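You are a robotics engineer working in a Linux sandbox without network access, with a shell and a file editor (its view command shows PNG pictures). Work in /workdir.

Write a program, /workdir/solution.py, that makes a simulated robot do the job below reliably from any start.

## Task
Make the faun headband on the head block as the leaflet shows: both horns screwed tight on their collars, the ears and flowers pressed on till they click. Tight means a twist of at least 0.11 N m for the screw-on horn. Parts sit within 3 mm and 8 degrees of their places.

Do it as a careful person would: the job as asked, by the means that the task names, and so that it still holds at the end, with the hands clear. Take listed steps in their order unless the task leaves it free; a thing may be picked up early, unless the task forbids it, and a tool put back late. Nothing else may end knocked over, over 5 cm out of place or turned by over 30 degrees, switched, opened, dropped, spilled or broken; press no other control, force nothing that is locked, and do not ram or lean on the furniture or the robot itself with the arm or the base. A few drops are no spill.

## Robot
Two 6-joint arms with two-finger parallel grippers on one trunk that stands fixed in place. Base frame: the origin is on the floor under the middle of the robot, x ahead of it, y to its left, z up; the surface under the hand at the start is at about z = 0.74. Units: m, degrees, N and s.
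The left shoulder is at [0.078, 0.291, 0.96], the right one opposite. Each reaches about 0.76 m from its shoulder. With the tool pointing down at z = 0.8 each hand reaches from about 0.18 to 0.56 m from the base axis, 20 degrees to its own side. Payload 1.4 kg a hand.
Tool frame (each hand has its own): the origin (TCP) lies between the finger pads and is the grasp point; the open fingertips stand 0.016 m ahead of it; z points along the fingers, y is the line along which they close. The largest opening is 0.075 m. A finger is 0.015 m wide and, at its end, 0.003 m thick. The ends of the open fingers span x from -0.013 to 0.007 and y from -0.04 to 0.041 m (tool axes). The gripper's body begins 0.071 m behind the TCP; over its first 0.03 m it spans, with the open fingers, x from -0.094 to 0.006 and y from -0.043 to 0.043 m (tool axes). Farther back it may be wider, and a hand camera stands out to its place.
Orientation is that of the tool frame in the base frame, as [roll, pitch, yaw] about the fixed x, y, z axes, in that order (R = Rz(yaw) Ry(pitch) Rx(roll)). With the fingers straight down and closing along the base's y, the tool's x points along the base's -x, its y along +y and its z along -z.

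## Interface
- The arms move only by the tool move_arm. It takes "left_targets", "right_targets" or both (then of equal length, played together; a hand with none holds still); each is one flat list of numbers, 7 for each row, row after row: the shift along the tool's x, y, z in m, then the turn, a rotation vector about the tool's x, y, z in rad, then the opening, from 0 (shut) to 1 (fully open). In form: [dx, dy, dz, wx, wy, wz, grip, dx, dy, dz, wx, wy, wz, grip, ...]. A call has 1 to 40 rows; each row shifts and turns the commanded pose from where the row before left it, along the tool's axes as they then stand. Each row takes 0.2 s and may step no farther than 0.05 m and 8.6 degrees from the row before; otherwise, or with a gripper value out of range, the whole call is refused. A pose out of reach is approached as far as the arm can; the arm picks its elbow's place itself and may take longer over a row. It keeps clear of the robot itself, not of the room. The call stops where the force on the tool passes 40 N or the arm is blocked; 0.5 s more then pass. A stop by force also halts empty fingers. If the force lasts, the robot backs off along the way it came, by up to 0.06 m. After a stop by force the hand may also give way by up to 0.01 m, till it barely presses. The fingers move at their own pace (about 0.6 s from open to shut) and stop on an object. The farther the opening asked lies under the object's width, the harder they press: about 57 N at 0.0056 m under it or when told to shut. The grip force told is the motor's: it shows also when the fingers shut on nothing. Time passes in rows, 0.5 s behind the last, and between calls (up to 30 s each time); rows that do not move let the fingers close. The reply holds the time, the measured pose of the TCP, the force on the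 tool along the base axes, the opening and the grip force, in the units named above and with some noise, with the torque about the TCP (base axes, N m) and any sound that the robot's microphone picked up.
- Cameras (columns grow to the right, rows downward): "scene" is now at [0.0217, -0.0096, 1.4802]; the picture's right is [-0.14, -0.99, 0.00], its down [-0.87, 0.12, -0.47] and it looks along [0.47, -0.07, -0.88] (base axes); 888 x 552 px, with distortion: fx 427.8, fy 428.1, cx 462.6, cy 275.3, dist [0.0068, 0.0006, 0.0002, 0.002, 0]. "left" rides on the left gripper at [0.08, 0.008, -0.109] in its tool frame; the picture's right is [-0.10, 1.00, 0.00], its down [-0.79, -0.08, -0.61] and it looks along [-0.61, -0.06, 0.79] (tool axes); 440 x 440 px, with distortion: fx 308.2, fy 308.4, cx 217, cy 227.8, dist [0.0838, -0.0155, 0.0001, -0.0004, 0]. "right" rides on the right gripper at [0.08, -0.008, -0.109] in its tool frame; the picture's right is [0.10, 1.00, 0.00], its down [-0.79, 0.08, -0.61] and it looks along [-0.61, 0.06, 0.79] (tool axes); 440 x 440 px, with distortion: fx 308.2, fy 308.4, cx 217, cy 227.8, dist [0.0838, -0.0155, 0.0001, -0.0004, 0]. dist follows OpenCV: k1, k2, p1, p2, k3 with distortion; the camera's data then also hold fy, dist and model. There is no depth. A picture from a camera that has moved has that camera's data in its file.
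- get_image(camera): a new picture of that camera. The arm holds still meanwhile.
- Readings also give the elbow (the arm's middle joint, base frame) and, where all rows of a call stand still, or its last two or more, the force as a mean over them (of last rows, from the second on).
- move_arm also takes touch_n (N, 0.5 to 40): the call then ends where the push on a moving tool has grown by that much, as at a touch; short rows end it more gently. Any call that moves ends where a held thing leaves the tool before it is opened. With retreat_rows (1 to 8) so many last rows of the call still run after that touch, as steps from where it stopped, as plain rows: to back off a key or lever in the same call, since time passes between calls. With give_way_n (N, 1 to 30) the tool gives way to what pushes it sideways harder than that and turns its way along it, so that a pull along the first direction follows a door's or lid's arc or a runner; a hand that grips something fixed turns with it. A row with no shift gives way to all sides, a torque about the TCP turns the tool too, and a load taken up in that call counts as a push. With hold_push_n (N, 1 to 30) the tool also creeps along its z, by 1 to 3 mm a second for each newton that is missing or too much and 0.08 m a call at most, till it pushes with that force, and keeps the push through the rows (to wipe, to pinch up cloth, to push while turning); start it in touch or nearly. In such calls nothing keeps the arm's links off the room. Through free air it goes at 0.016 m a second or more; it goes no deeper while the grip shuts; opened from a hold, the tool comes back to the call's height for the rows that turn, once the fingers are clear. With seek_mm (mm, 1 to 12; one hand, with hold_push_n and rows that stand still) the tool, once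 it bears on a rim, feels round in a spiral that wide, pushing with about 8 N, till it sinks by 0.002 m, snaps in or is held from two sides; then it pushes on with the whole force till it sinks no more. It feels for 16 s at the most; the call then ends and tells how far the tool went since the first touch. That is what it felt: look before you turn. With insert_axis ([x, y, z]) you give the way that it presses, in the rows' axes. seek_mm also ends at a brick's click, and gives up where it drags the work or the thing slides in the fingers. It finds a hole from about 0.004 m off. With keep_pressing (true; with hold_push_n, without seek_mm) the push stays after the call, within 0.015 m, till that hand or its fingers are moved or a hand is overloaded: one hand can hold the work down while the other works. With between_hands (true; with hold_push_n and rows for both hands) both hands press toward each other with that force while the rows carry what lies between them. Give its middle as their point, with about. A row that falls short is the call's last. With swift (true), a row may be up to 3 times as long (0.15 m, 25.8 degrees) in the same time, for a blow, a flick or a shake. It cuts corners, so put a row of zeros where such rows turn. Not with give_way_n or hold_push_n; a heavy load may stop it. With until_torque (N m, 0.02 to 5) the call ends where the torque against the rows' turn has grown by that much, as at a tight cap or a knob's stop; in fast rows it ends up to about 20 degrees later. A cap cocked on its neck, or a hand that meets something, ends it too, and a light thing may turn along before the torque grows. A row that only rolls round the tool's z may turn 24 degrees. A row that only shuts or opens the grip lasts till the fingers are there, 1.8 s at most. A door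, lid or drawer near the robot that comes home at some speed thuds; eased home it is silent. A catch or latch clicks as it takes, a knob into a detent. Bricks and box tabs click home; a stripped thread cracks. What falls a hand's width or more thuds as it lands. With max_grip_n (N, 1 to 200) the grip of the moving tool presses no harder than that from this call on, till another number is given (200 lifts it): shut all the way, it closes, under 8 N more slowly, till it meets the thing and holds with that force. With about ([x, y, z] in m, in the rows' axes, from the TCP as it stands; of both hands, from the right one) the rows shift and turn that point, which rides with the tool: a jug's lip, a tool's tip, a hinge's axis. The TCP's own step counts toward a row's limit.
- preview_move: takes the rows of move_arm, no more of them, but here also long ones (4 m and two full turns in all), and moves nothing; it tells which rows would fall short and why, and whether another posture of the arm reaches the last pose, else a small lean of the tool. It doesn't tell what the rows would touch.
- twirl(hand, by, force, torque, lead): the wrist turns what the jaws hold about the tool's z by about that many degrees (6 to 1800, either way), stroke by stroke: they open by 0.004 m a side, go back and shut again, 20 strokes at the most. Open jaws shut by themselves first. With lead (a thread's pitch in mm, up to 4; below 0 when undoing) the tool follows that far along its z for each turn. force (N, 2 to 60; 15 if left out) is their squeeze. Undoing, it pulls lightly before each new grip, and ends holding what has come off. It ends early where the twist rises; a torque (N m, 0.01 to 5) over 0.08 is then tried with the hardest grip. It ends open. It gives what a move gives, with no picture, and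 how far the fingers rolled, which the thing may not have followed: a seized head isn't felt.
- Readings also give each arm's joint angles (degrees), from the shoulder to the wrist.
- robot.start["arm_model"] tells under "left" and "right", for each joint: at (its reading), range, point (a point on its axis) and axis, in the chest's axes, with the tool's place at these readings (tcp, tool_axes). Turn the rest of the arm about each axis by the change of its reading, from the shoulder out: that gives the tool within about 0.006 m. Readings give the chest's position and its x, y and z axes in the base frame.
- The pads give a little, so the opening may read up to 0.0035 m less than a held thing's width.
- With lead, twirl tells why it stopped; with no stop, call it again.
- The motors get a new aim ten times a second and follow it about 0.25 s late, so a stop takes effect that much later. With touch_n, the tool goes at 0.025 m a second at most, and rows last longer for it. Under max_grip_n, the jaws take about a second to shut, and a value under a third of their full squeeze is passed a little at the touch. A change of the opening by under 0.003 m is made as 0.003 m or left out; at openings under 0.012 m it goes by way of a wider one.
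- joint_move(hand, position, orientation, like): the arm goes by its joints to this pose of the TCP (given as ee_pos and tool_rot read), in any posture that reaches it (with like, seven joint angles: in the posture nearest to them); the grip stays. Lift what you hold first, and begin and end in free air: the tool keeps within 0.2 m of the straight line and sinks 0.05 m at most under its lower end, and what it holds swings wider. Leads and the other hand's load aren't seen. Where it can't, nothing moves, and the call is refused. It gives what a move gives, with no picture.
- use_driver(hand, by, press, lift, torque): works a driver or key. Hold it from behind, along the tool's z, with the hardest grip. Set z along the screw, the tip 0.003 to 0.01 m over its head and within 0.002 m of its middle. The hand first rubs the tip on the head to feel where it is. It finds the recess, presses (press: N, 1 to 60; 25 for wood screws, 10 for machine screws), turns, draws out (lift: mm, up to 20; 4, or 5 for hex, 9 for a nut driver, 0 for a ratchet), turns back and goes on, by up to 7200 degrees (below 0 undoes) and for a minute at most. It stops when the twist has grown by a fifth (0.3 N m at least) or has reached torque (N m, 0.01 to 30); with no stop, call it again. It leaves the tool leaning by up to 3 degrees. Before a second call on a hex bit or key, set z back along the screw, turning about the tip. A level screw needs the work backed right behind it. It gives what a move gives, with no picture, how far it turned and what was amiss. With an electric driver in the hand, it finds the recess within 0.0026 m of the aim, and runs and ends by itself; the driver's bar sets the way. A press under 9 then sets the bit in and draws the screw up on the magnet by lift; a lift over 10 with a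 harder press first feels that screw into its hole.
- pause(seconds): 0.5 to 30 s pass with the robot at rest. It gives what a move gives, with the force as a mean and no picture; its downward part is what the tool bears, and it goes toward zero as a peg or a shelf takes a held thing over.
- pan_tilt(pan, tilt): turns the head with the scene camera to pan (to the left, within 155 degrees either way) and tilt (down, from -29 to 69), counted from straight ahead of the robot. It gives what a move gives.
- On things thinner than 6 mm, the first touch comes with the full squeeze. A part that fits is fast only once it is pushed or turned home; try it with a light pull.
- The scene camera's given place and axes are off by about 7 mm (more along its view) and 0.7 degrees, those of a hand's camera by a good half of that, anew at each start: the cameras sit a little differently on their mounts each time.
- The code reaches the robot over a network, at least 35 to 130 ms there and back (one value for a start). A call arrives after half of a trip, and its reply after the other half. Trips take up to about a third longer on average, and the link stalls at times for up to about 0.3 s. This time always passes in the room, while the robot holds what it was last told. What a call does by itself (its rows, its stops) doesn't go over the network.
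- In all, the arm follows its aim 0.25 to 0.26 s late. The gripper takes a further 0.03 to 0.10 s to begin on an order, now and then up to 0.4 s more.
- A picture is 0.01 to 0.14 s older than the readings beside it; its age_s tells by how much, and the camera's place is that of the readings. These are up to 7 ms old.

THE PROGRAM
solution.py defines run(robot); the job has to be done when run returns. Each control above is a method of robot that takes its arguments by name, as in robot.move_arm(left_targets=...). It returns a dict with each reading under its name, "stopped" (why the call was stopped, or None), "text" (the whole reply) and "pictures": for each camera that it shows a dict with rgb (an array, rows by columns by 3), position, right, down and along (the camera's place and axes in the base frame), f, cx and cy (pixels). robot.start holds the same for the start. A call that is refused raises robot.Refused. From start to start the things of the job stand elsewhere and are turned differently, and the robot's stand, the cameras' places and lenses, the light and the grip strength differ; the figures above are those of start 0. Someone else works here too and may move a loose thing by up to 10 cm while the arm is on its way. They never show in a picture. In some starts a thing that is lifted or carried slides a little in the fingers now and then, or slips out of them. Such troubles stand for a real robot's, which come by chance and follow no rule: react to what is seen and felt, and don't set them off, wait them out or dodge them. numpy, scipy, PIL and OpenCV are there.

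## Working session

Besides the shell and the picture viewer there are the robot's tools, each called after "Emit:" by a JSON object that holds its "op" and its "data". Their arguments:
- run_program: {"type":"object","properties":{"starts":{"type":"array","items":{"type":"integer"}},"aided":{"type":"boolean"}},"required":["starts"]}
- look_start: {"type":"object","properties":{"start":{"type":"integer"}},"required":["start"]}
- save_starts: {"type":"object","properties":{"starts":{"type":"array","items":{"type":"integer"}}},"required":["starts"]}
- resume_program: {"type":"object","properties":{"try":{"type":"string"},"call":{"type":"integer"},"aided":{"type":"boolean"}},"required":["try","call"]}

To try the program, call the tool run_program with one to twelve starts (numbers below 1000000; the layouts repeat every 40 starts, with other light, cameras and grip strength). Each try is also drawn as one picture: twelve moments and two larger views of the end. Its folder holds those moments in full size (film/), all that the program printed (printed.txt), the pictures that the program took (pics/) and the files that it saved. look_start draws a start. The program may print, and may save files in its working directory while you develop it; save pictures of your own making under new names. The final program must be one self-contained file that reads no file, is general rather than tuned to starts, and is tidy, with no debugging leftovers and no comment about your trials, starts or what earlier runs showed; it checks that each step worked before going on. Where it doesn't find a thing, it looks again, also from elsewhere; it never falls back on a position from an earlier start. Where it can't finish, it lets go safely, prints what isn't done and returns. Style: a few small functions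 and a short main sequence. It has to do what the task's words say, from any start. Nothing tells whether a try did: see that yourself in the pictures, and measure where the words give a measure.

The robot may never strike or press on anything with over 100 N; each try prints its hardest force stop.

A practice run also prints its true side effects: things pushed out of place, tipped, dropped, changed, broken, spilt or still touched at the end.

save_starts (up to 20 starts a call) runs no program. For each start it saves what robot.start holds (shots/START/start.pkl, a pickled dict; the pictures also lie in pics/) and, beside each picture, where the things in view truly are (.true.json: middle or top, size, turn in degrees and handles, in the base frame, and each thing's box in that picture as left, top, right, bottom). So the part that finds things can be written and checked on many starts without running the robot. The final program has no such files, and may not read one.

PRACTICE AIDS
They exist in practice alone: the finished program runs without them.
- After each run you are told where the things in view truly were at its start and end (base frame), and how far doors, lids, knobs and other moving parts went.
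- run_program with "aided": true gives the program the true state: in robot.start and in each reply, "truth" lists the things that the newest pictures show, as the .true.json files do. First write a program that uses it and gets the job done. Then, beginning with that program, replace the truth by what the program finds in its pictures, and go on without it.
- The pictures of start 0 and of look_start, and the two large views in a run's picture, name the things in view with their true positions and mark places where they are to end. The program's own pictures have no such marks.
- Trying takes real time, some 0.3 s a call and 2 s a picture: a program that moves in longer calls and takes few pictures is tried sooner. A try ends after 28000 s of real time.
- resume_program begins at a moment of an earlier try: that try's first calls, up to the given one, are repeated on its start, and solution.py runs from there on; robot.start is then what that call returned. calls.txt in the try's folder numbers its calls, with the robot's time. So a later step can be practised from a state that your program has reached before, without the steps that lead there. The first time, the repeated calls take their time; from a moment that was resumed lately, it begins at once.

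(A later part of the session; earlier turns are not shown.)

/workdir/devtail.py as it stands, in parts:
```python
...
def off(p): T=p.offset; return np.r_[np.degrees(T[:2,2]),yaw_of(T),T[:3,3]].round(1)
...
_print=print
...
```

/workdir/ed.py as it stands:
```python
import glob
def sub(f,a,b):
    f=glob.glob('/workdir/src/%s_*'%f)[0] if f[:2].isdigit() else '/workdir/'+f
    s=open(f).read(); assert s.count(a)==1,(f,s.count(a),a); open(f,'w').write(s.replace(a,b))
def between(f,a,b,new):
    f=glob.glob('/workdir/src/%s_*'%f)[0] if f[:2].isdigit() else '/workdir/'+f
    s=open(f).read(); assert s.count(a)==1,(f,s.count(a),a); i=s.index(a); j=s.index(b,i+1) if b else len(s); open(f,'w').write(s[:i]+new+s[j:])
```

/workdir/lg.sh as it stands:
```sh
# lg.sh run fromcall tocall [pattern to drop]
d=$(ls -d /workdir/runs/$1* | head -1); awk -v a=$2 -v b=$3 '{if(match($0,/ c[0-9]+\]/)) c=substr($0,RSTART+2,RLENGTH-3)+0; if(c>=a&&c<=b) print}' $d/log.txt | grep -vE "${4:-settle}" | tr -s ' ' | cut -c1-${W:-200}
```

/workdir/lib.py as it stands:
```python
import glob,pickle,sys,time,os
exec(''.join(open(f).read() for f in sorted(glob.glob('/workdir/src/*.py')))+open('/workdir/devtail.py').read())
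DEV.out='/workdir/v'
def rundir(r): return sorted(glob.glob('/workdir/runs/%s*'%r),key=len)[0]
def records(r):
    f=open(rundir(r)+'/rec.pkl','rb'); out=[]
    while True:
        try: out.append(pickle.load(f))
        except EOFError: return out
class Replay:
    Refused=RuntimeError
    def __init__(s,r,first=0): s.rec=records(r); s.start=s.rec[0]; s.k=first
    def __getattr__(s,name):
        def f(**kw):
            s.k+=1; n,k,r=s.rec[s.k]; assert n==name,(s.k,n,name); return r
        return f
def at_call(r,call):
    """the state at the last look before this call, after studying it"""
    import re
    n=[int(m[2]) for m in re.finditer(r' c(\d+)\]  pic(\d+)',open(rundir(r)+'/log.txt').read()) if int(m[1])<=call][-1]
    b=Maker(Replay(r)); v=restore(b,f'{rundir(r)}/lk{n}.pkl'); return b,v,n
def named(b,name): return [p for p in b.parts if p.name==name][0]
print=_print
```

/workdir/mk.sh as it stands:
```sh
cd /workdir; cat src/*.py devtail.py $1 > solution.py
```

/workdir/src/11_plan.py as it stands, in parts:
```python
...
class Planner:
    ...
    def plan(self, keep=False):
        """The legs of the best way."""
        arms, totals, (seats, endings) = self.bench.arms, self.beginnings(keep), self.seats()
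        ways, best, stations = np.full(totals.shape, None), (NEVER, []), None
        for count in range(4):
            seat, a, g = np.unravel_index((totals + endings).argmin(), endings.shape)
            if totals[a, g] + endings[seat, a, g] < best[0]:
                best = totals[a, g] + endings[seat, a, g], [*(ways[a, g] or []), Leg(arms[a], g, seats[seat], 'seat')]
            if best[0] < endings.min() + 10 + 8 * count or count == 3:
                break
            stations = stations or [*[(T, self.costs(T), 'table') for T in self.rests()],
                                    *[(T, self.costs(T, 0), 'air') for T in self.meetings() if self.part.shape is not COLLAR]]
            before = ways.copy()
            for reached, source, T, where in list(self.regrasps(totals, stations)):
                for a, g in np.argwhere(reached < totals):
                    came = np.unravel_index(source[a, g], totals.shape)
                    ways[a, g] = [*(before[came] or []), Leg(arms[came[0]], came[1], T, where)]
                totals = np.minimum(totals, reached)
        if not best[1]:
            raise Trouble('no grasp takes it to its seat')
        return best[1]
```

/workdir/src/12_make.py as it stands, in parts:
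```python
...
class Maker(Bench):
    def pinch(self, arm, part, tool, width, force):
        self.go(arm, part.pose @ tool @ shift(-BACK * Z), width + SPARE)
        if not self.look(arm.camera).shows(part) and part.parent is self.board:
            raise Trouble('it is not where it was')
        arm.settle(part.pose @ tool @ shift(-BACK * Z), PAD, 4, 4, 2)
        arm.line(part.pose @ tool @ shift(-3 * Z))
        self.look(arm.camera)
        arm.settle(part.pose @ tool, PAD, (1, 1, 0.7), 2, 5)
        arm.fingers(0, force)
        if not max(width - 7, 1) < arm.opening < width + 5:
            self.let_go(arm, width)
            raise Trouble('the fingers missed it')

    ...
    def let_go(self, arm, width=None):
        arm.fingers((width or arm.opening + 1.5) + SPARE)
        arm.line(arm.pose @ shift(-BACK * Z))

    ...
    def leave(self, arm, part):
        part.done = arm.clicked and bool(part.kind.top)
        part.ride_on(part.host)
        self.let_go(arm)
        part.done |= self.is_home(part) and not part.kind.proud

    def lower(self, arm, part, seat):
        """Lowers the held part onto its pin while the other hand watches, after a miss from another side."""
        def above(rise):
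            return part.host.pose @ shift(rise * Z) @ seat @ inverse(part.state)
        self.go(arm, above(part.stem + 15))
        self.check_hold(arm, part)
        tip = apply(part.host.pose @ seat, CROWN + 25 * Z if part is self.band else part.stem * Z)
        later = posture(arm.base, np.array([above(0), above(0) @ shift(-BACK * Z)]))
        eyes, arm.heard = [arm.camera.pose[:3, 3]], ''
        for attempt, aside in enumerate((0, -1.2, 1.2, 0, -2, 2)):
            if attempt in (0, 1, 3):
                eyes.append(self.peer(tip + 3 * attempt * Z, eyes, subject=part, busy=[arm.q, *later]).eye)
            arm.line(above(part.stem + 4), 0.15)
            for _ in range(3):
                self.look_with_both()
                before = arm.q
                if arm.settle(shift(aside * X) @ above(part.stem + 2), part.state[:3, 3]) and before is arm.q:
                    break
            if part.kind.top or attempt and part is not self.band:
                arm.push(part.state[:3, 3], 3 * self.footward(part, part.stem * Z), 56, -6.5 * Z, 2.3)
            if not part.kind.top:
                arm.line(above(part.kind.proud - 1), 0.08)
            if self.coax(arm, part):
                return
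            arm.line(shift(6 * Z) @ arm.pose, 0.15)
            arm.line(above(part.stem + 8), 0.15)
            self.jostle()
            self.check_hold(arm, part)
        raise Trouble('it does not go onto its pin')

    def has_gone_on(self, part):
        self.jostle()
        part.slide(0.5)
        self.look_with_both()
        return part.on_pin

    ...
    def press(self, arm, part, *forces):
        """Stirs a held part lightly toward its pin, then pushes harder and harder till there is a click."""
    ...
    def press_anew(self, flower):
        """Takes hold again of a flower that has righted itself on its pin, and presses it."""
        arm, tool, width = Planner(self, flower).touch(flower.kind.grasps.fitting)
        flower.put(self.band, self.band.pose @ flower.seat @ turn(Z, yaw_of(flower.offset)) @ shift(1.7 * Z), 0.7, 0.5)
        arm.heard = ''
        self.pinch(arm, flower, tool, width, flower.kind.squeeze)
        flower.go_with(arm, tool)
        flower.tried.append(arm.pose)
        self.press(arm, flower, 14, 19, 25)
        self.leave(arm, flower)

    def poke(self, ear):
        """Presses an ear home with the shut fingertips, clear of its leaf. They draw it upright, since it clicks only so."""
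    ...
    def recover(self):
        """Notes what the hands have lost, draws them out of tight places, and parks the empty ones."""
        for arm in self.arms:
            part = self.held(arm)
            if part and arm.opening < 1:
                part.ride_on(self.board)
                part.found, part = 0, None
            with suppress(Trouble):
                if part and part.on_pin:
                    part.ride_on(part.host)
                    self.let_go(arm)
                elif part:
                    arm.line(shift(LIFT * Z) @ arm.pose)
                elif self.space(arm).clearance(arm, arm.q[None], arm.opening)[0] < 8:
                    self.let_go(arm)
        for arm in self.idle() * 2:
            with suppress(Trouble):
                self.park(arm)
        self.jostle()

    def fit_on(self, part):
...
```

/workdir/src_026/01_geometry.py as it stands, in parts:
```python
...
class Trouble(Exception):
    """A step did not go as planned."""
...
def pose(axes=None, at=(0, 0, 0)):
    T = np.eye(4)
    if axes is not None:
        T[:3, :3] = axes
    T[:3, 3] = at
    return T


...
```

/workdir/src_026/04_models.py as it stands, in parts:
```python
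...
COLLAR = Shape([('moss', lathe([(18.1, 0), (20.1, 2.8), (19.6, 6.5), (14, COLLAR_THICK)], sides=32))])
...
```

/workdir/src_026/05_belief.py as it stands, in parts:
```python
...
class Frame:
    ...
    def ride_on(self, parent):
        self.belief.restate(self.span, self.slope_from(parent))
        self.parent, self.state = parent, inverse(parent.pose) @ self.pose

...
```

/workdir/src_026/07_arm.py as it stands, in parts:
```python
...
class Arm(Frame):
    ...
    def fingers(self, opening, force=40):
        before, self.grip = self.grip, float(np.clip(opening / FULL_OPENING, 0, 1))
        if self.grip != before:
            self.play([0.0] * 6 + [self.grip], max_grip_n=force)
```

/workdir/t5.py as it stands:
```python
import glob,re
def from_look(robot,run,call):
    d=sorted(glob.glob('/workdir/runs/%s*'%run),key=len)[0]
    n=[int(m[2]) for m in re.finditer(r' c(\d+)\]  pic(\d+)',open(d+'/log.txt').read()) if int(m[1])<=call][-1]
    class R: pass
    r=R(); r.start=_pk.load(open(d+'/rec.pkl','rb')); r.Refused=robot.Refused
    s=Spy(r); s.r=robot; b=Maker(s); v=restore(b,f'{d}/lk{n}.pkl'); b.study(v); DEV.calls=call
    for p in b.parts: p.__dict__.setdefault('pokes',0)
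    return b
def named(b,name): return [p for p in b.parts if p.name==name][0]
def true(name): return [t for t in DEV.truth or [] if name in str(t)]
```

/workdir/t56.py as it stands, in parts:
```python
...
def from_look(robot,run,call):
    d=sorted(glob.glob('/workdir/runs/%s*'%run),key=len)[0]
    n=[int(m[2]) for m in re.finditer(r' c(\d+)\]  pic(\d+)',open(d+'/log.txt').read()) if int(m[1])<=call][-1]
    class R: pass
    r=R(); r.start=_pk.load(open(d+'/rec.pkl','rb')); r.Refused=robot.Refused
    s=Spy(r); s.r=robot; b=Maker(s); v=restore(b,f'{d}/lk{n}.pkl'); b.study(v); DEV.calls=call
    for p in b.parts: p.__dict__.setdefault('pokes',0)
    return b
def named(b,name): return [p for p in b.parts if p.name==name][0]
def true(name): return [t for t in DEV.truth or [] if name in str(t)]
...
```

```bash
cd /workdir && python - <<'E'
from ed import *
sub('11','if self.part.shape is not COLLAR]','if not self.part.kind.turns]')
sub('12','''        arm.heard = ''
        self.pinch(arm, flower''','''        self.pinch(arm, flower''')
sub('12','''        self.press(arm, flower, 14, 19, 25)
''','''        self.press(arm, flower, 14, 19, 25)
        if not (arm.clicked or self.has_gone_on(flower)):
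            raise Trouble('it has come off its pin')
''')
sub('12',"eyes, arm.heard = [arm.camera.pose[:3, 3]], ''","eyes = [arm.camera.pose[:3, 3]]")
sub('12','''        arm.fingers(0, force)
        if not max''','''        arm.heard = ''
        arm.fingers(0, force)
        if not max''')
sub('12','''                if part and part.on_pin:
                    part.ride_on(part.host)
                    self.let_go(arm)
''','''                if part and (part.on_pin or arm.clicked):
                    self.leave(arm, part)
''')
E
export OMP_NUM_THREADS=1; (timeout 500 python fake.py 15 5 12 2>&1 | tail -5 &  timeout 500 python fake.py 28 0 12 2>&1 | tail -5; wait)
cat > t6.py <<'E'
def run(robot):
  try:
    b=from_look(robot,'025_start3',952); part=named(b,'left ear'); b.fit_on(part); _print(part.done,off(part),true('left faun'))
  except Exception: _print(_tb.format_exc())
E
cat t5.py t6.py > t56.py; sh mk.sh t56.py
```

```text
Traceback (most recent call last):
  File "/workdir/fake.py", line 22, in <module>
    f=Fake(); b=Maker(f); d=L[s]; b.board.state=d['board']; b.leaflet.state=d['leaflet']; f.width={}
                            ~^^^
KeyError: 28
ear179 ear198 pin87 pin147 dai92 dai102 sunflower: the right arm finds no clear way
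sun163 red101 | 15 t 1105 looks 160 cpu 165
```

Emit:
{"op": "resume_program", "data": {"try": "025_start3", "call": 952, "aided": true}}

```text
start 3: the program ran to its end; ended at 2173 s after 16 calls; force stops 0; side effects: none; picture: runs/031_start3/film.png
truly, at the start (base frame, m): vine headband middle [0.506, 0.32, 0.815], turned 58.0 degrees; moss collar middle [0.532, -0.194, 0.754], turned 77.0 degrees; moss collar middle [0.441, -0.319, 0.745], turned 78.0 degrees; screw-on horn middle [0.615, -0.048, 0.762], turned 90.0 degrees; left faun ear middle [0.419, 0.565, 0.75], turned 43.0 degrees; screw-on horn middle [0.466, -0.218, 0.761], turned -126.0 degrees; right faun ear middle [0.444, -0.017, 0.756], turned -150.0 degrees; red rose middle [0.5, -0.282, 0.761], turned 41.0 degrees; white daisy middle [0.331, 0.449, 0.752], turned -35.0 degrees; white daisy middle [0.351, 0.183, 0.761], turned 139.0 degrees; pink rose middle [0.608, -0.192, 0.761], turned 104.0 degrees; yellow sunflower middle [0.337, 0.05, 0.752], turned -54.0 degrees; filling funnel middle [0.588, -0.5, 0.808], turned -90.0 degrees; head block middle [0.48, 0.125, 0.824], turned -90.0 degrees; headband board middle [0.48, 0.125, 0.754], turned -90.0 degrees; cup rack middle [0.7, -0.47, 0.783], turned -90.0 degrees
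truly, at the end (base frame, m): vine headband middle [0.46, 0.124, 0.855], turned -90.0 degrees; moss collar middle [0.48, 0.165, 0.907], turned 141.0 degrees; moss collar middle [0.481, 0.083, 0.907], turned 46.0 degrees; screw-on horn middle [0.485, 0.165, 0.949], turned -93.0 degrees; left faun ear middle [0.479, 0.239, 0.88], turned -88.0 degrees; screw-on horn middle [0.486, 0.083, 0.949], turned -90.0 degrees; right faun ear middle [0.443, -0.016, 0.754], turned -149.0 degrees; red rose middle [0.5, -0.282, 0.761], turned 41.0 degrees; white daisy middle [0.331, 0.449, 0.752], turned -35.0 degrees; white daisy middle [0.351, 0.183, 0.761], turned 139.0 degrees; pink rose middle [0.608, -0.192, 0.761], turned 104.0 degrees; yellow sunflower middle [0.337, 0.05, 0.752], turned -54.0 degrees; head block middle [0.48, 0.125, 0.824], turned -90.0 degrees; headband board middle [0.48, 0.125, 0.754], turned -90.0 degrees; headband leaflet middle [0.75, 0.125, 0.873], turned -90.0 degrees; filling funnel middle [0.588, -0.5, 0.808], turned -90.0 degrees
True [ 0.2  2.4  0.8 -0.2 -0.1  0.1] [{'name': 'left faun ear', 'centre': [0.479, 0.239, 0.88], 'size': [0.074, 0.017, 0.05], 'yaw': -88.0, 'tilt': 0, 'foot_top_z': [0.855, 0.905]}]
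```

```bash
cd /workdir; W=140 sh lg.sh 031_start3 0 2000 " pic| force"
```

```text
[ 0.0 c952] TOUCH left ear left 0 [-0.68 0.7 -0.22 0.25 -0.07 -0.97]
[2155.3 c955] fingers left (0,) -> 0.0 31.1
[2160.7 c960] settle left True 1 [-0.11 0.08 -0.39] [ 0.4 -0. 0.4]
[2166.3 c963] pushed [-0. -0.17 -3. ] [-1.12 -2.99 -0.51] [-0.1 -0.2 0.3] 
[2168.9 c964] TEXT move_arm None ['heard: snap']
[2170.2 c965] pushed [ -0.01 -0.8 -13.98] [ 0.04 0.24 -1.36] [ 0.1 -0.4 0. ] heard: snap
[2172.2 c968] IS_HOME left ear True [ 0.2 2.4 0.8 -0.2 -0.1 0.1] band [ 0.3 -0.2 0.4 -0. -0.8 0.1] head [-0.3 0.2 0.1]
[2172.2 c968] CHECKPOINT left ear cpu 6 min 0
```

```bash
cd /workdir && sh mk.sh t4.py && cp -r src src_032 && wc solution.py src/* && cat t4.py && cat mk.sh && cat devtail.py
```

```text
  2194  13448 115586 solution.py
    95    340   2646 src/01_geometry.py
    83    490   4194 src/02_shape.py
    64    481   3031 src/03_kin.py
   123   1026   7062 src/04_models.py
    89    379   3492 src/05_belief.py
   238   1620  13919 src/06_vision.py
    72    505   3864 src/06x_find.py
   238   1569  13309 src/07_arm.py
   176   1166   8907 src/08_parts.py
    85    697   5280 src/09_space.py
   255   1609  14278 src/10_bench.py
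   154    948   8398 src/11_plan.py
   381   1966  17860 src/12_make.py
    13     40    397 src/13_run.py
  4260  26284 222223 total
_run=run; _fit=Maker.fit_on
def _fit_on(s,p):
    try: _fit(s,p)
    except Exception as e:
        print('FAILED',repr(e)); say(_tb.format_exc()[-400:] if not isinstance(e,Trouble) else ''); s.recover(); s.clear_away()
        if p is s.band: raise
Maker.fit_on=_fit_on
def run(robot):
    try: _run(Spy(robot))
    except Cap: _print('TIMECAP')
    except Exception: say(_tb.format_exc()); _print(_tb.format_exc()[-100:])
cd /workdir; cat src/*.py devtail.py $1 > solution.py


# ================================================================ development only
import pickle as _pk, time as _time, os as _os, traceback as _tb, zlib as _zl
np.set_printoptions(precision=2, suppress=True, linewidth=200)
class DEV: t=0; calls=0; pics=0; log=None; rec=None; bench=None; t0=_time.time(); truth=None; out='.'
def say(*a):
    if DEV.log is None: DEV.log=open(DEV.out+'/log.txt','w')
    print(f'[{DEV.t:6.1f} c{DEV.calls}]',*[round(float(x),2) if isinstance(x,(float,np.floating)) else x for x in a],file=DEV.log,flush=True)
def nm(x): return getattr(x,'name','board' if x.shape is BOARD else 'head')
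class Cap(BaseException): pass
DEV.cap=125
class Spy:
    def __init__(s,robot): s.r=robot; s.start=robot.start; s.Refused=robot.Refused; DEV.rec=open('rec.pkl','wb'); _pk.dump(robot.start,DEV.rec)
    def __getattr__(s,name):
        def f(**kw):
            DEV.calls+=1
            if _time.time()-DEV.t0>DEV.cap*60: say('TIMECAP'); raise Cap()
            try: r=getattr(s.r,name)(**kw)
            except s.Refused as e: say('REFUSED',name,e); _pk.dump((name,kw,str(e)),DEV.rec); raise
            DEV.t=r.get('t',DEV.t); DEV.last=r if name!='get_image' else getattr(DEV,'last',None); _pk.dump((name,kw,{k:v for k,v in r.items() if k not in('pictures','truth')}),DEV.rec); DEV.rec.flush()
            if name=='get_image': DEV.pics+=1; DEV.truth=r.get('truth')
            else:
                odd=[l for l in r['text'].splitlines() if not l.startswith(('t:','left_','right_','chest','head pan','right joints allow','left joints allow','stops so far'))]
                if odd or r['stopped']: say('  TEXT',name,r['stopped'],odd)
            return r
        return f
def overlay(b,v,sc=2):
    im=cv2.resize((255*(v.rgb[:,:,::-1]/255)**0.75).astype(np.uint8),None,fx=sc,fy=sc,interpolation=cv2.INTER_CUBIC)
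    for t in [b.board,b.head,b.leaflet,*b.arms,*[p for p in b.parts if p.found]]:
        _,uv,n,ln,*_=v.outline(t.shape,t.pose,b.solids(t)); sh=getattr(v,'shares',{}).get(t,1)
        for p,nn,l in zip(uv,n,ln):
            d=nn[::-1]*[1,-1]*min(l,4)/4
            cv2.line(im,tuple(((p-d+.5)*sc*16-8).astype(int)),tuple(((p+d+.5)*sc*16-8).astype(int)),(255,255,0) if sh is None or sh>=.4 else (0,0,255),1,cv2.LINE_AA,4)
    return np.ascontiguousarray(im if v.camera is b.scene else im[::-1,::-1])
def snap(b,v,tag=''):
    cv2.imwrite(f'{DEV.out}/o{DEV.pics:03d}{tag}.jpg',overlay(b,v),[1,85])
def wrap(cls,name,after=None,before=None):
    old=getattr(cls,name)
    def new(s,*a,**k):
        m=before(s,*a,**k) if before else None
        r=old(s,*a,**k)
        try: after and after(s,r,m,*a,**k)
        except Exception as e: say('DEVERROR',name,repr(e))
        return r
    setattr(cls,name,new)
def tw(T): t=to_twist(T); return np.r_[np.degrees(t[:3]),t[3:]].round(1)
def _look(s,v,m,*a,**k):
    cam=v.camera
    say(f' pic{DEV.pics}',cam.name,'fix',tw(inverse(m)@inverse(s.board.pose)@(cam.parent or cam).pose),' '.join(f'{nm(t).replace("left ","L").replace("right ","R")}:{x:.2f}' for t,x in v.shares.items() if x is not None)); snap(s,v)
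    whole=v.paint(s.solids()); got={}
    for t,x in v.shares.items():
        if (x or 0)>0.65:
            own=v.paint([(t.shape,t.pose)])
            for c in set(t.shape.colours)-{'none'}:
                px=(v.tones-cam.tint)[(cv2.erode(np.uint8((own==NUMBER[c])&(whole==own)),np.ones((3,3)))>0)&(v.valid>0)]
                if len(px)>8: got[str(c)]=px[np.random.default_rng(0).integers(len(px),size=40)]
    _pk.dump((cam.name,got),open(DEV.out+'/tones.pkl','ab'))
wrap(Bench,'study',_look,lambda s,v:inverse(s.board.pose)@(v.camera.parent or v.camera).pose)
wrap(Bench,'adopt',lambda s,r,m,fs:say(' adopt',[(p.name,*p.centre.round().tolist(),round(angle(p.pose[:3,2],Z))) for p in m if p.found],'missing',[p.name for p in m if not p.found],'top',max([f.score for f in fs],default=0)),lambda s,fs:[p for p in s.parts if not p.found])
wrap(Bench,'find_parts',lambda s,r,m,v:snap(s,v,'f'))
def _settle(s,r,m,T,point=(0,0,0),*a,**k): say('  settle',s.name,r,DEV.calls-m,apply(T,point)-apply(s.pose,point),tw(T@inverse(s.pose))[:3])
wrap(Arm,'settle',_settle,lambda *a,**k:DEV.calls)
def dump(b):
    fr=b.belief.frames; skip=('belief','robot','shape','kind','other','camera','span','host')
    return b.belief.cov,[{**{k:(fr.index(v) if k=='parent' and v else v) for k,v in f.__dict__.items() if k not in skip}} for f in fr]
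def save(b,tag):
    _pk.dump(dump(b),open(f'{DEV.out}/ck{DEV.calls}.pkl','wb')); say('CHECKPOINT',tag)
def _picture(s,pic,m,cam):
    _pk.dump((*dump(s),cam.name,{**pic,'rgb':cv2.imencode('.jpg',pic['rgb'],[1,97,7,0x111111])[1]},DEV.truth),open(f'{DEV.out}/lk{DEV.pics}.pkl','wb'))
wrap(Bench,'picture',_picture)
def restore(b,path):
    b.belief.cov,ds,*more=_pk.load(open(path,'rb')); fr=b.belief.frames
    for f,d in zip(fr,ds):
        f.__dict__.update({k:v for k,v in d.items() if k not in("stem","lag_weight","lag_sum")}); f.parent=None if d['parent'] is None else fr[d['parent']]
    for a in b.arms: a.shape=hand_shape(round(a.opening*4)/4)
    for p in b.parts: p.tried=p.__dict__.pop('mishaps',p.tried)
    for p in b.parts:
        p.shape=p.kind.shape
        if p.parent in b.arms and 'pinched' not in ds[fr.index(p)]: p.pinched=apply(inverse(p.state),PAD)
    nouns=[p.noun for p in b.parts]; b.parts.sort(key=lambda p:(nouns.index(p.noun),-p.seat[1,3]))
    if more:
        DEV.truth=more[2]; cam=[c for c in (b.scene,*[a.camera for a in b.arms]) if c.name==more[0]][0]
        return View({**more[1],'rgb':cv2.imdecode(more[1]['rgb'],1)},cam)
NAMES={'headband':'vine headband','collar':'moss collar','horn':'screw-on horn','left ear':'left faun ear','right ear':'right faun ear','pink rose':'pink rose','daisy':'white daisy','sunflower':'yellow sunflower','red rose':'red rose'}
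def tname(p): return [v for k,v in NAMES.items() if p.name.endswith(k)][0]
def resumed(robot,run,call):
    import glob
    d=sorted(glob.glob('/workdir/runs/%s*'%run),key=len)[0]
    class R: pass
    r=R(); r.start=_pk.load(open(d+'/rec.pkl','rb')); r.Refused=robot.Refused
    s=Spy(r); s.r=robot; b=Maker(s); restore(b,f'{d}/ck{call}.pkl'); DEV.calls=call; return b
def off(p): T=p.offset; return np.r_[np.degrees(T[:2,2]),yaw_of(T),T[:3,3]].round(1)
wrap(Arm,'fingers',lambda s,r,m,*a,**k:a[0]==0 and say('  fingers',s.name,a,'->',s.opening,DEV.last[s.name+'_finger_force']))
wrap(Planner,'plan',lambda s,r,m,*a,**k:say('PLAN',s.part.name,' | '.join(f'{l.arm.name} w{s.grasps.widths[l.grasp]} {s.grasps.tools[l.grasp][:3,2]} {l.where}' for l in r),round(yaw_of(r[-1].end))))
def _state(tag): return lambda s,r,m,*a,**k:say(tag,[p for p in a if isinstance(p,Part)][0].name,r,off([p for p in a if isinstance(p,Part)][0]),'band',off(s.band),'head',tw(s.head.state)[2:5])
for _n in('lower','is_home','has_arrived','press'): wrap(Maker,_n,_state(_n.upper()))
wrap(Maker,'pinch',None,lambda s,a,p,tool,*x:setattr(DEV,'tool',tool))
wrap(Maker,'grab',lambda s,r,m,p,*x:say('GRABBED',p.name,p.parent.name,tw(DEV.tool@p.state)))
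wrap(Planner,'touch',lambda s,r,m,*x:say('TOUCH',s.part.name,r[0].name,r[2],r[1][:3,1:3].T.ravel()))
wrap(Maker,'survey',lambda s,r,m:save(s,'survey')); wrap(Maker,'fit_on',lambda s,r,m,p:save(s,p.name+' cpu %d min %d'%(_time.process_time(),(_time.time()-DEV.t0)/60)))
wrap(Maker,'straighten',lambda s,r,m:say('STRAIGHT',off(s.band),[off(p)[5] for p in s.parts]))
wrap(Maker,'look_with_both',lambda s,r,m:[say('   off',off(p)) for p in s.parts if p.parent in s.arms])

def _push(s,*a,**k): DEV.pushing=True; return s.pose
def _pushed(s,r,m,pt,f,*a,**k): DEV.pushing=False; say('  pushed',f,apply(s.pose,pt)-apply(m,pt),tw(s.pose@inverse(m))[:3],s.heard)
wrap(Arm,'push',_pushed,_push); DEV.pushing=False
wrap(Arm,'send',lambda s,r,m,*a,**k:DEV.pushing and say('   force',DEV.last[s.name+'_ft_force']))
def _w0(s,*a): DEV.tq=[]; return a[0].pose
def _w1(s,r,m,a,h,t): say('TWIST',t,r,DEV.tq,tw(inverse(m)@a.pose),a.opening); DEV.tq=None
DEV.tq=None; wrap(Maker,'withstands',_w1,_w0); wrap(Arm,'follow',lambda s,r,m,*a,**k:DEV.tq is not None and DEV.tq.append(s.torque[2]))
DEV.sh=[]; wrap(View,'fit',lambda s,r,m,t,o,least=0:least==NEVER and t.shape is HORN and DEV.sh.append('%d:%.2f'%(yaw_of(t.offset),r or 0)))
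wrap(Maker,'has_arrived',lambda *a:(say('   horn as',*DEV.sh),DEV.sh.clear()))
_print=print
def print(*a,**k):
    if 'file' in k: return _print(*a,**k)
    say('PRINT',*a,[f.name for f in _tb.extract_tb(__import__('sys').exc_info()[2]) if f.name!='new'][2:]); _print(*a)
```

```bash
cd /workdir && cat src/12_make.py src/13_run.py
```

```text
# ---------------------------------------------------------------- handling the parts

LIGHT_GRIP, FIRM_GRIP, TURNING_GAP = 10, 48, 48


class Maker(Bench):
    def pinch(self, arm, part, tool, width, force):
        self.go(arm, part.pose @ tool @ shift(-BACK * Z), width + SPARE)
        if not self.look(arm.camera).shows(part) and part.parent is self.board:
            raise Trouble('it is not where it was')
        arm.settle(part.pose @ tool @ shift(-BACK * Z), PAD, 4, 4, 2)
        arm.line(part.pose @ tool @ shift(-3 * Z))
        self.look(arm.camera)
        arm.settle(part.pose @ tool, PAD, (1, 1, 0.7), 2, 5)
        arm.heard = ''
        arm.fingers(0, force)
        if not max(width - 7, 1) < arm.opening < width + 5:
            self.let_go(arm, width)
            raise Trouble('the fingers missed it')

    def grab(self, part, arm, tool, width):
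        """Takes a part from the table or from the other hand."""
        giver = part.parent
        self.pinch(arm, part, tool, width, part.kind.squeeze)
        part.go_with(arm, tool)
        part.presses = 0
        if giver is arm.other:
            self.let_go(giver)
            arm.line(arm.pose @ shift(-BACK * Z))
            self.park(giver)
        else:
            self.lift(arm, part)
        self.check_hold(arm, part)

    def lift(self, arm, part):
        """Lifts a part, away from the table's edge where there is room for that."""
        inward = np.clip(-BOARD_HALF[0] - apply(inverse(self.board.pose), part.centre)[0], 0, LIFT) * X
        raised = shift(LIFT * Z) @ arm.pose
        roomy = self.space(arm, part).clearance(arm, posture(arm.base, shift(inward) @ raised)[None], arm.opening)[0] > 7
        arm.line(shift(inward * roomy) @ raised)

    def let_go(self, arm, width=None):
        arm.fingers((width or arm.opening + 1.5) + SPARE)
        arm.line(arm.pose @ shift(-BACK * Z))

    def check_hold(self, arm, part):
        if arm.opening < 1:
            raise Trouble('it slipped out of the fingers')
        part.slide()
        self.look(arm.camera)

    def carry(self, arm, part):
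        """Takes a held part to its seat, or to where it is gripped anew."""
        try:
            *_, end, where = Planner(self, part).plan(keep=True)[0]
        except Trouble:
            end, where = Planner(self, part).refuge(), 'table'
        {'seat': self.set_on, 'table': self.set_down, 'air': self.pass_on}[where](arm, part, end)

    def pass_on(self, arm, part, place):
        """Hands a part over, or sets it down if the other hand finds no hold on it."""
        self.go(arm, place @ inverse(part.state))
        self.check_hold(arm, part)
        self.peer(part.centre, [arm.camera.pose[:3, 3]], subject=part, busy=[arm.q])
        try:
            grasp = Planner(self, part).first_grasp()
        except Trouble:
            self.set_down(arm, part, Planner(self, part).refuge())
        else:
            self.grab(part, *grasp)

    def set_down(self, arm, part, place):
        self.go(arm, shift(LIFT * Z) @ place @ inverse(part.state))
        self.check_hold(arm, part)
        arm.line(shift(-Z) @ place @ inverse(part.state), 0.15)
        part.ride_on(self.board)
        part.loosen(6, 2)
        part.tried.append(arm.pose)
        self.let_go(arm)

    def set_on(self, arm, part, seat):
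        self.lower(arm, part, seat)
        if part.shape is HORN:
            self.first_turn(arm, part)
        self.leave(arm, part)

    def leave(self, arm, part):
        part.done = arm.clicked and bool(part.kind.top)
        part.ride_on(part.host)
        self.let_go(arm)
        part.done |= self.is_home(part) and not part.kind.proud

    def lower(self, arm, part, seat):
        """Lowers the held part onto its pin while the other hand watches, after a miss from another side."""
        def above(rise):
            return part.host.pose @ shift(rise * Z) @ seat @ inverse(part.state)
        self.go(arm, above(part.stem + 15))
        self.check_hold(arm, part)
        tip = apply(part.host.pose @ seat, CROWN + 25 * Z if part is self.band else part.stem * Z)
        later = posture(arm.base, np.array([above(0), above(0) @ shift(-BACK * Z)]))
        eyes = [arm.camera.pose[:3, 3]]
        for attempt, aside in enumerate((0, -1.2, 1.2, 0, -2, 2)):
            if attempt in (0, 1, 3):
                eyes.append(self.peer(tip + 3 * attempt * Z, eyes, subject=part, busy=[arm.q, *later]).eye)
            arm.line(above(part.stem + 4), 0.15)
            for _ in range(3):
                self.look_with_both()
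                before = arm.q
                if arm.settle(shift(aside * X) @ above(part.stem + 2), part.state[:3, 3]) and before is arm.q:
                    break
            if part.kind.top or attempt and part is not self.band:
                arm.push(part.state[:3, 3], 3 * self.footward(part, part.stem * Z), 56, -6.5 * Z, 2.3)
            if not part.kind.top:
                arm.line(above(part.kind.proud - 1), 0.08)
            if self.coax(arm, part):
                return
            arm.line(shift(6 * Z) @ arm.pose, 0.15)
            arm.line(above(part.stem + 8), 0.15)
            self.jostle()
            self.check_hold(arm, part)
        raise Trouble('it does not go onto its pin')

    def has_gone_on(self, part):
        self.jostle()
        part.slide(0.5)
        self.look_with_both()
        return part.on_pin

    def coax(self, arm, part):
        """Tells whether a lowered part is on its pin. A flower that may be is pressed; an ear that is not quite is stirred on."""
        on = self.has_gone_on(part)
        if not part.kind.top:
            return on
        aside, height = np.linalg.norm(part.offset[:2, 3]), part.offset[2, 3]
        if part.kind.turns and aside < 4.5 and height < part.stem - 2:
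            self.press(arm, part, 14, 19)
        elif not on and aside < 6.5 and height < part.stem - 1:
            self.press(arm, part)
        else:
            return arm.clicked or on
        return arm.clicked or self.has_gone_on(part)

    def footward(self, part, point):
        """The way from a point over a seat to the band's feet. Pushed along it, the band stays upright."""
        at = apply(self.band.offset @ part.seat, point)
        return self.head.pose[:3, :3] @ unit(at.clip((-8, -70, 0), (8, 70, 0)) - at)

    def press(self, arm, part, *forces):
        """Stirs a held part lightly toward its pin, then pushes harder and harder till there is a click."""
        own, way = apply(part.state, 10 * Z), self.footward(part, 10 * Z)
        with suppress(Trouble):
            if not arm.clicked:
                arm.push(own, 3 * way, 20, -np.r_[part.offset[:2, 3].clip(-3, 3), 3], 2)
            for force in forces:
                if not arm.clicked:
                    arm.push(own, force * way)

    def press_anew(self, flower):
        """Takes hold again of a flower that has righted itself on its pin, and presses it."""
        arm, tool, width = Planner(self, flower).touch(flower.kind.grasps.fitting)
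        flower.put(self.band, self.band.pose @ flower.seat @ turn(Z, yaw_of(flower.offset)) @ shift(1.7 * Z), 0.7, 0.5)
        self.pinch(arm, flower, tool, width, flower.kind.squeeze)
        flower.go_with(arm, tool)
        flower.tried.append(arm.pose)
        self.press(arm, flower, 14, 19, 25)
        if not (arm.clicked or self.has_gone_on(flower)):
            raise Trouble('it has come off its pin')
        self.leave(arm, flower)

    def poke(self, ear):
        """Presses an ear home with the shut fingertips, clear of its leaf. They draw it upright, since it clicks only so."""
        top, grasps = ear.kind.top * Z, ear.kind.unhindered(touches(ear.kind.top * Z))
        inward = shift(-2.2 * np.sign(ear.seat[1, 3]) * Y)
        arm, tool, _ = Planner(self, ear, grasps._replace(tools=inward @ grasps.tools)).touch()
        self.go(arm, ear.pose @ shift(10 * Z) @ tool @ shift(-15 * Z), 0)
        self.look(arm.camera)
        arm.line(ear.pose @ shift(3 * Z) @ tool)
        self.look(arm.camera)
        arm.settle(ear.pose @ shift(2 * Z) @ tool, PAD, 1, 3, 5)
        own, way, arm.heard = apply(inverse(arm.pose) @ ear.pose, top + 2 * Z), unit(self.footward(ear, top) - 2 * Z), ''
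        arm.line(shift(-3.5 * Z) @ arm.pose, 0.08)
        with suppress(Trouble):
            for force in (3, 14, 3, 17, 3, 22, 3, 28):
                aside = apply(self.band.pose @ ear.seat, top) - apply(arm.pose, own)
                if not arm.clicked and aside[2] < 4:
                    arm.push(own, force * way, 10, aside.clip(-3, 3) * (1, 1, 0))
        ear.done = arm.clicked
        ear.tried.append(arm.pose)
        arm.line(ear.pose @ shift(10 * Z) @ tool @ shift(-15 * Z))
        self.is_home(ear)

    def upright(self, horn):
        """A horn's seat as it is when the band stands straight."""
        return self.band.pose @ turn(Y, -np.degrees(to_twist(self.band.offset)[1])) @ horn.seat

    def first_turn(self, arm, horn):
        """Starts the thread, so that the horn stays on when the fingers open."""
        self.park(arm.other)
        swings = np.array([turn(horn.pose[:3, 2], -degrees, horn.pose[:3, 3]) @ arm.pose for degrees in range(5, 91, 5)])
        free = np.minimum.accumulate(self.within_reach(arm, swings, self.space(arm, horn), 3))
        if free[0]:
            arm.follow(posture(arm.base, swings[free]), 0.6, -2 * Z)

    def within_reach(self, arm, tools, space, slack):
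        """At which tool poses there is room for the hand to open and to draw back."""
        there, back = posture(arm.base, np.array([tools, tools @ shift(-BACK * Z)]))
        gaps = np.minimum(space.clearance(arm, there, TURNING_GAP), space.clearance(arm, back, TURNING_GAP))
        return (arm.slack(there) > slack) & (arm.slack(back) > 0) & (gaps > 3)

    def arc(self, horn):
        """The arm and the tool poses, in the seat's frame, of the longest swing round a horn."""
        space, arcs = self.space(horn, *self.arms), []
        for arm, tilt in itertools.product(self.arms, (78, 84, 90)):
            tools = np.array([shift(19 * Z) @ downward(yaw, tilt) @ shift(-PAD) for yaw in range(130, -131, -5)])
            free = self.within_reach(arm, self.upright(horn) @ tools, space, 7)
            arcs += [(arm, tools[run[free[run]]]) for run in np.split(np.arange(len(tools)), np.flatnonzero(~free))]
        arm, tools = max(arcs, key=lambda arc: len(arc[1]))
        if len(tools) < 6:
            raise Trouble('there is no room to turn it')
        return arm, tools

    def straddle(self, arm, horn, tool):
        self.go(arm, self.band.pose @ horn.seat @ tool @ shift(-BACK * Z), TURNING_GAP)
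        self.look(arm.camera)
        arm.line(self.band.pose @ horn.seat @ tool)
        self.look(arm.camera)

    def withstands(self, arm, horn, twist):
        """Turns a firmly held horn on, degree by degree. Tells whether it stood up to that twist, in N m."""
        start, (axis, at), before = arm.pose, horn.pose[:3, 2:].T, 0
        for degrees in range(1, 16):
            arm.follow([posture(arm.base, turn(axis, -degrees, at) @ start)], 0.3, -Z)
            if before + arm.torque[2] >= 2 * twist:
                return True
            before = arm.torque[2]
        return False

    def stroke(self, arm, horn, tools, twist=0):
        """Swings a horn on with a light grip, or tries it with a twist. Tells whether it has proved tight."""
        arm.settle(self.band.pose @ horn.seat @ tools[0], PAD, 1.2, 2, 3)
        arm.fingers(0, FIRM_GRIP if twist else LIGHT_GRIP)
        if abs(arm.opening - 30) > 6:
            self.let_go(arm, TURNING_GAP - SPARE)
            self.is_home(horn)
            raise Trouble('the fingers missed it')
        path, start = posture(arm.base, self.upright(horn) @ tools), arm.pose
        if not twist:
            arm.follow(path[1:], 0.8, -3 * Z)
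        elif self.withstands(arm, horn, twist):
            arm.send([arm.command(arm.q)])
            return True
        degrees = yaw_of(arm.pose @ inverse(start) @ turn(Z, 150)) - 150
        horn.state = horn.state @ turn(Z, degrees) @ shift(degrees / 360 * Z)
        horn.loosen((0.3, 0.3, 8), (0.2, 0.2, 0.3), np.zeros(3))
        self.jostle()
        arm.fingers(TURNING_GAP)
        arm.follow(path[np.linalg.norm(path - arm.q, axis=1).argmin()::-1])
        return False

    def has_arrived(self, arm, horn):
        """Looks how far a horn has stayed behind the fingers, and whether it now stands as it is to end."""
        view, followed = View(self.picture(arm.camera), arm.camera), horn.state

        def share(lag):
            horn.state = followed @ turn(Z, lag)
            return view.fit(horn, self.solids(horn), NEVER) or 0
        low = horn.offset[2, 3] < 3.5
        shares = {lag: share(lag) - lag / 5000 for lag in (0, 20, 40, -yaw_of(horn.offset) % 360 * low)}
        if max(shares.values()) < 0.7:
            shares |= {lag: share(lag) - 0.1 for lag in range(60, 350, 25)}
        horn.state = followed @ turn(Z, max(shares, key=shares.get))
        self.study(view)
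        return low and abs(yaw_of(horn.offset)) < 22

    def screw(self, horn):
        """Turns a horn down its thread, a millimetre a turn. The last swings end just past where it may get tight."""
        (arm, tools), stays, tight = self.arc(horn), 0, False
        self.straddle(arm, horn, tools[0])
        for _ in range(600 // len(tools) + 8):
            enough = int((yaw_of(horn.offset) + 25) % 360 + 30) // 5 if horn.offset[2, 3] < 2.5 else None
            self.stroke(arm, horn, tools[:enough])
            stays = stays + 1 if self.has_arrived(arm, horn) else 0
            if tight := stays > 0 and self.stroke(arm, horn, tools, max(0.34 - 0.04 * stays, 0.2)):
                horn.put(self.band, self.band.pose @ horn.seat, (0.5, 0.5, 8), (0.3, 0.3, 1))
                break
        self.let_go(arm, TURNING_GAP - SPARE)
        horn.done = self.is_home(horn) and tight
        if not horn.done:
            raise Trouble('it does not get tight')

    def is_home(self, part):
        """Looks how a part sits, now that the hand is off it; in doubt, from other sides too."""
        part.loosen(2, 1.5)
        self.jostle()
        views = self.look_with_both()
        while len(views) < 4 and not (part.on_pin and any(view.shows(part) for view in views)):
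            views.append(self.peer(part.centre, [view.eye for view in views], subject=part))
        if not part.done and not any(view.shows(part) for view in views):
            part.found = 0
        return bool(part.found and part.on_pin and part.offset[2, 3] < 2.5)

    def straighten(self):
        """Sets the band upright in its rests, by a horn."""
        band = self.band
        for horn in [part for part in self.parts if part.shape is HORN] * 3:
            self.peer(band.centre, [self.peer(band.centre, subject=band).eye], subject=band)
            if np.linalg.norm(apply(band.offset, CROWN) - CROWN) < 2.5:
                return
            try:
                arm, tool, width = Planner(self, horn).touch()
                self.pinch(arm, horn, tool, width, LIGHT_GRIP)
                target = self.upright(horn) @ horn.offset @ tool
                arm.line(target, 0.1)
                arm.settle(target, PAD, tries=4)
                band.state = band.seat
                band.loosen((0.5, 3, 1), 0.5, np.zeros(3))
                self.let_go(arm)
            except Trouble:
                self.recover()
        raise Trouble('the headband does not stand straight')

    def advance(self, part):
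        """Does the next thing that a part needs."""
        if not part.found:
            self.search(part)
        elif part.parent in self.arms:
            self.carry(part.parent, part)
        elif part.on_pin and part.shape is HORN:
            self.screw(part)
        elif part.on_pin and part.kind.top and part.presses < 2 and (part.kind.turns or abs(yaw_of(part.offset)) < 5):
            part.presses += 1
            (self.press_anew if part.kind.turns else self.poke)(part)
        else:
            if part.parent is self.board:
                self.inspect(part)
            self.grab(part, *Planner(self, part).first_grasp())

    def recover(self):
        """Notes what the hands have lost, draws them out of tight places, and parks the empty ones."""
        for arm in self.arms:
            part = self.held(arm)
            if part and arm.opening < 1:
                part.ride_on(self.board)
                part.found, part = 0, None
            with suppress(Trouble):
                if part and (part.on_pin or arm.clicked):
                    self.leave(arm, part)
                elif part:
                    arm.line(shift(LIFT * Z) @ arm.pose)
                elif self.space(arm).clearance(arm, arm.q[None], arm.opening)[0] < 8:
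                    self.let_go(arm)
        for arm in self.idle() * 2:
            with suppress(Trouble):
                self.park(arm)
        self.jostle()

    def fit_on(self, part):
        setbacks = 0
        for _ in range(50):
            if part.done:
                return
            try:
                self.advance(part)
            except Trouble as trouble:
                print(f'{part.name}: {trouble}')
                part.tried += [arm.pose for arm in self.arms]
                self.recover()
                setbacks += 1
                if setbacks > 11:
                    break
        raise Trouble(f'the {part.name} could not be fitted')

    def clear_away(self):
        """Sets down what the hands still hold and takes them out of the way."""
        for arm in self.arms:
            with suppress(Trouble):
                if part := self.held(arm):
                    self.set_down(arm, part, Planner(self, part).refuge())
                self.park(arm)


def run(robot):
    maker = Maker(robot)
    try:
        maker.survey()
        for part in maker.parts:
            maker.fit_on(part)
        maker.straighten()
        print('The faun headband is made.')
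    except Trouble as trouble:
        print(f'Not finished: {trouble}. Still to fit:', ', '.join(part.name for part in maker.parts if not part.done) or 'nothing')
    maker.clear_away()
```

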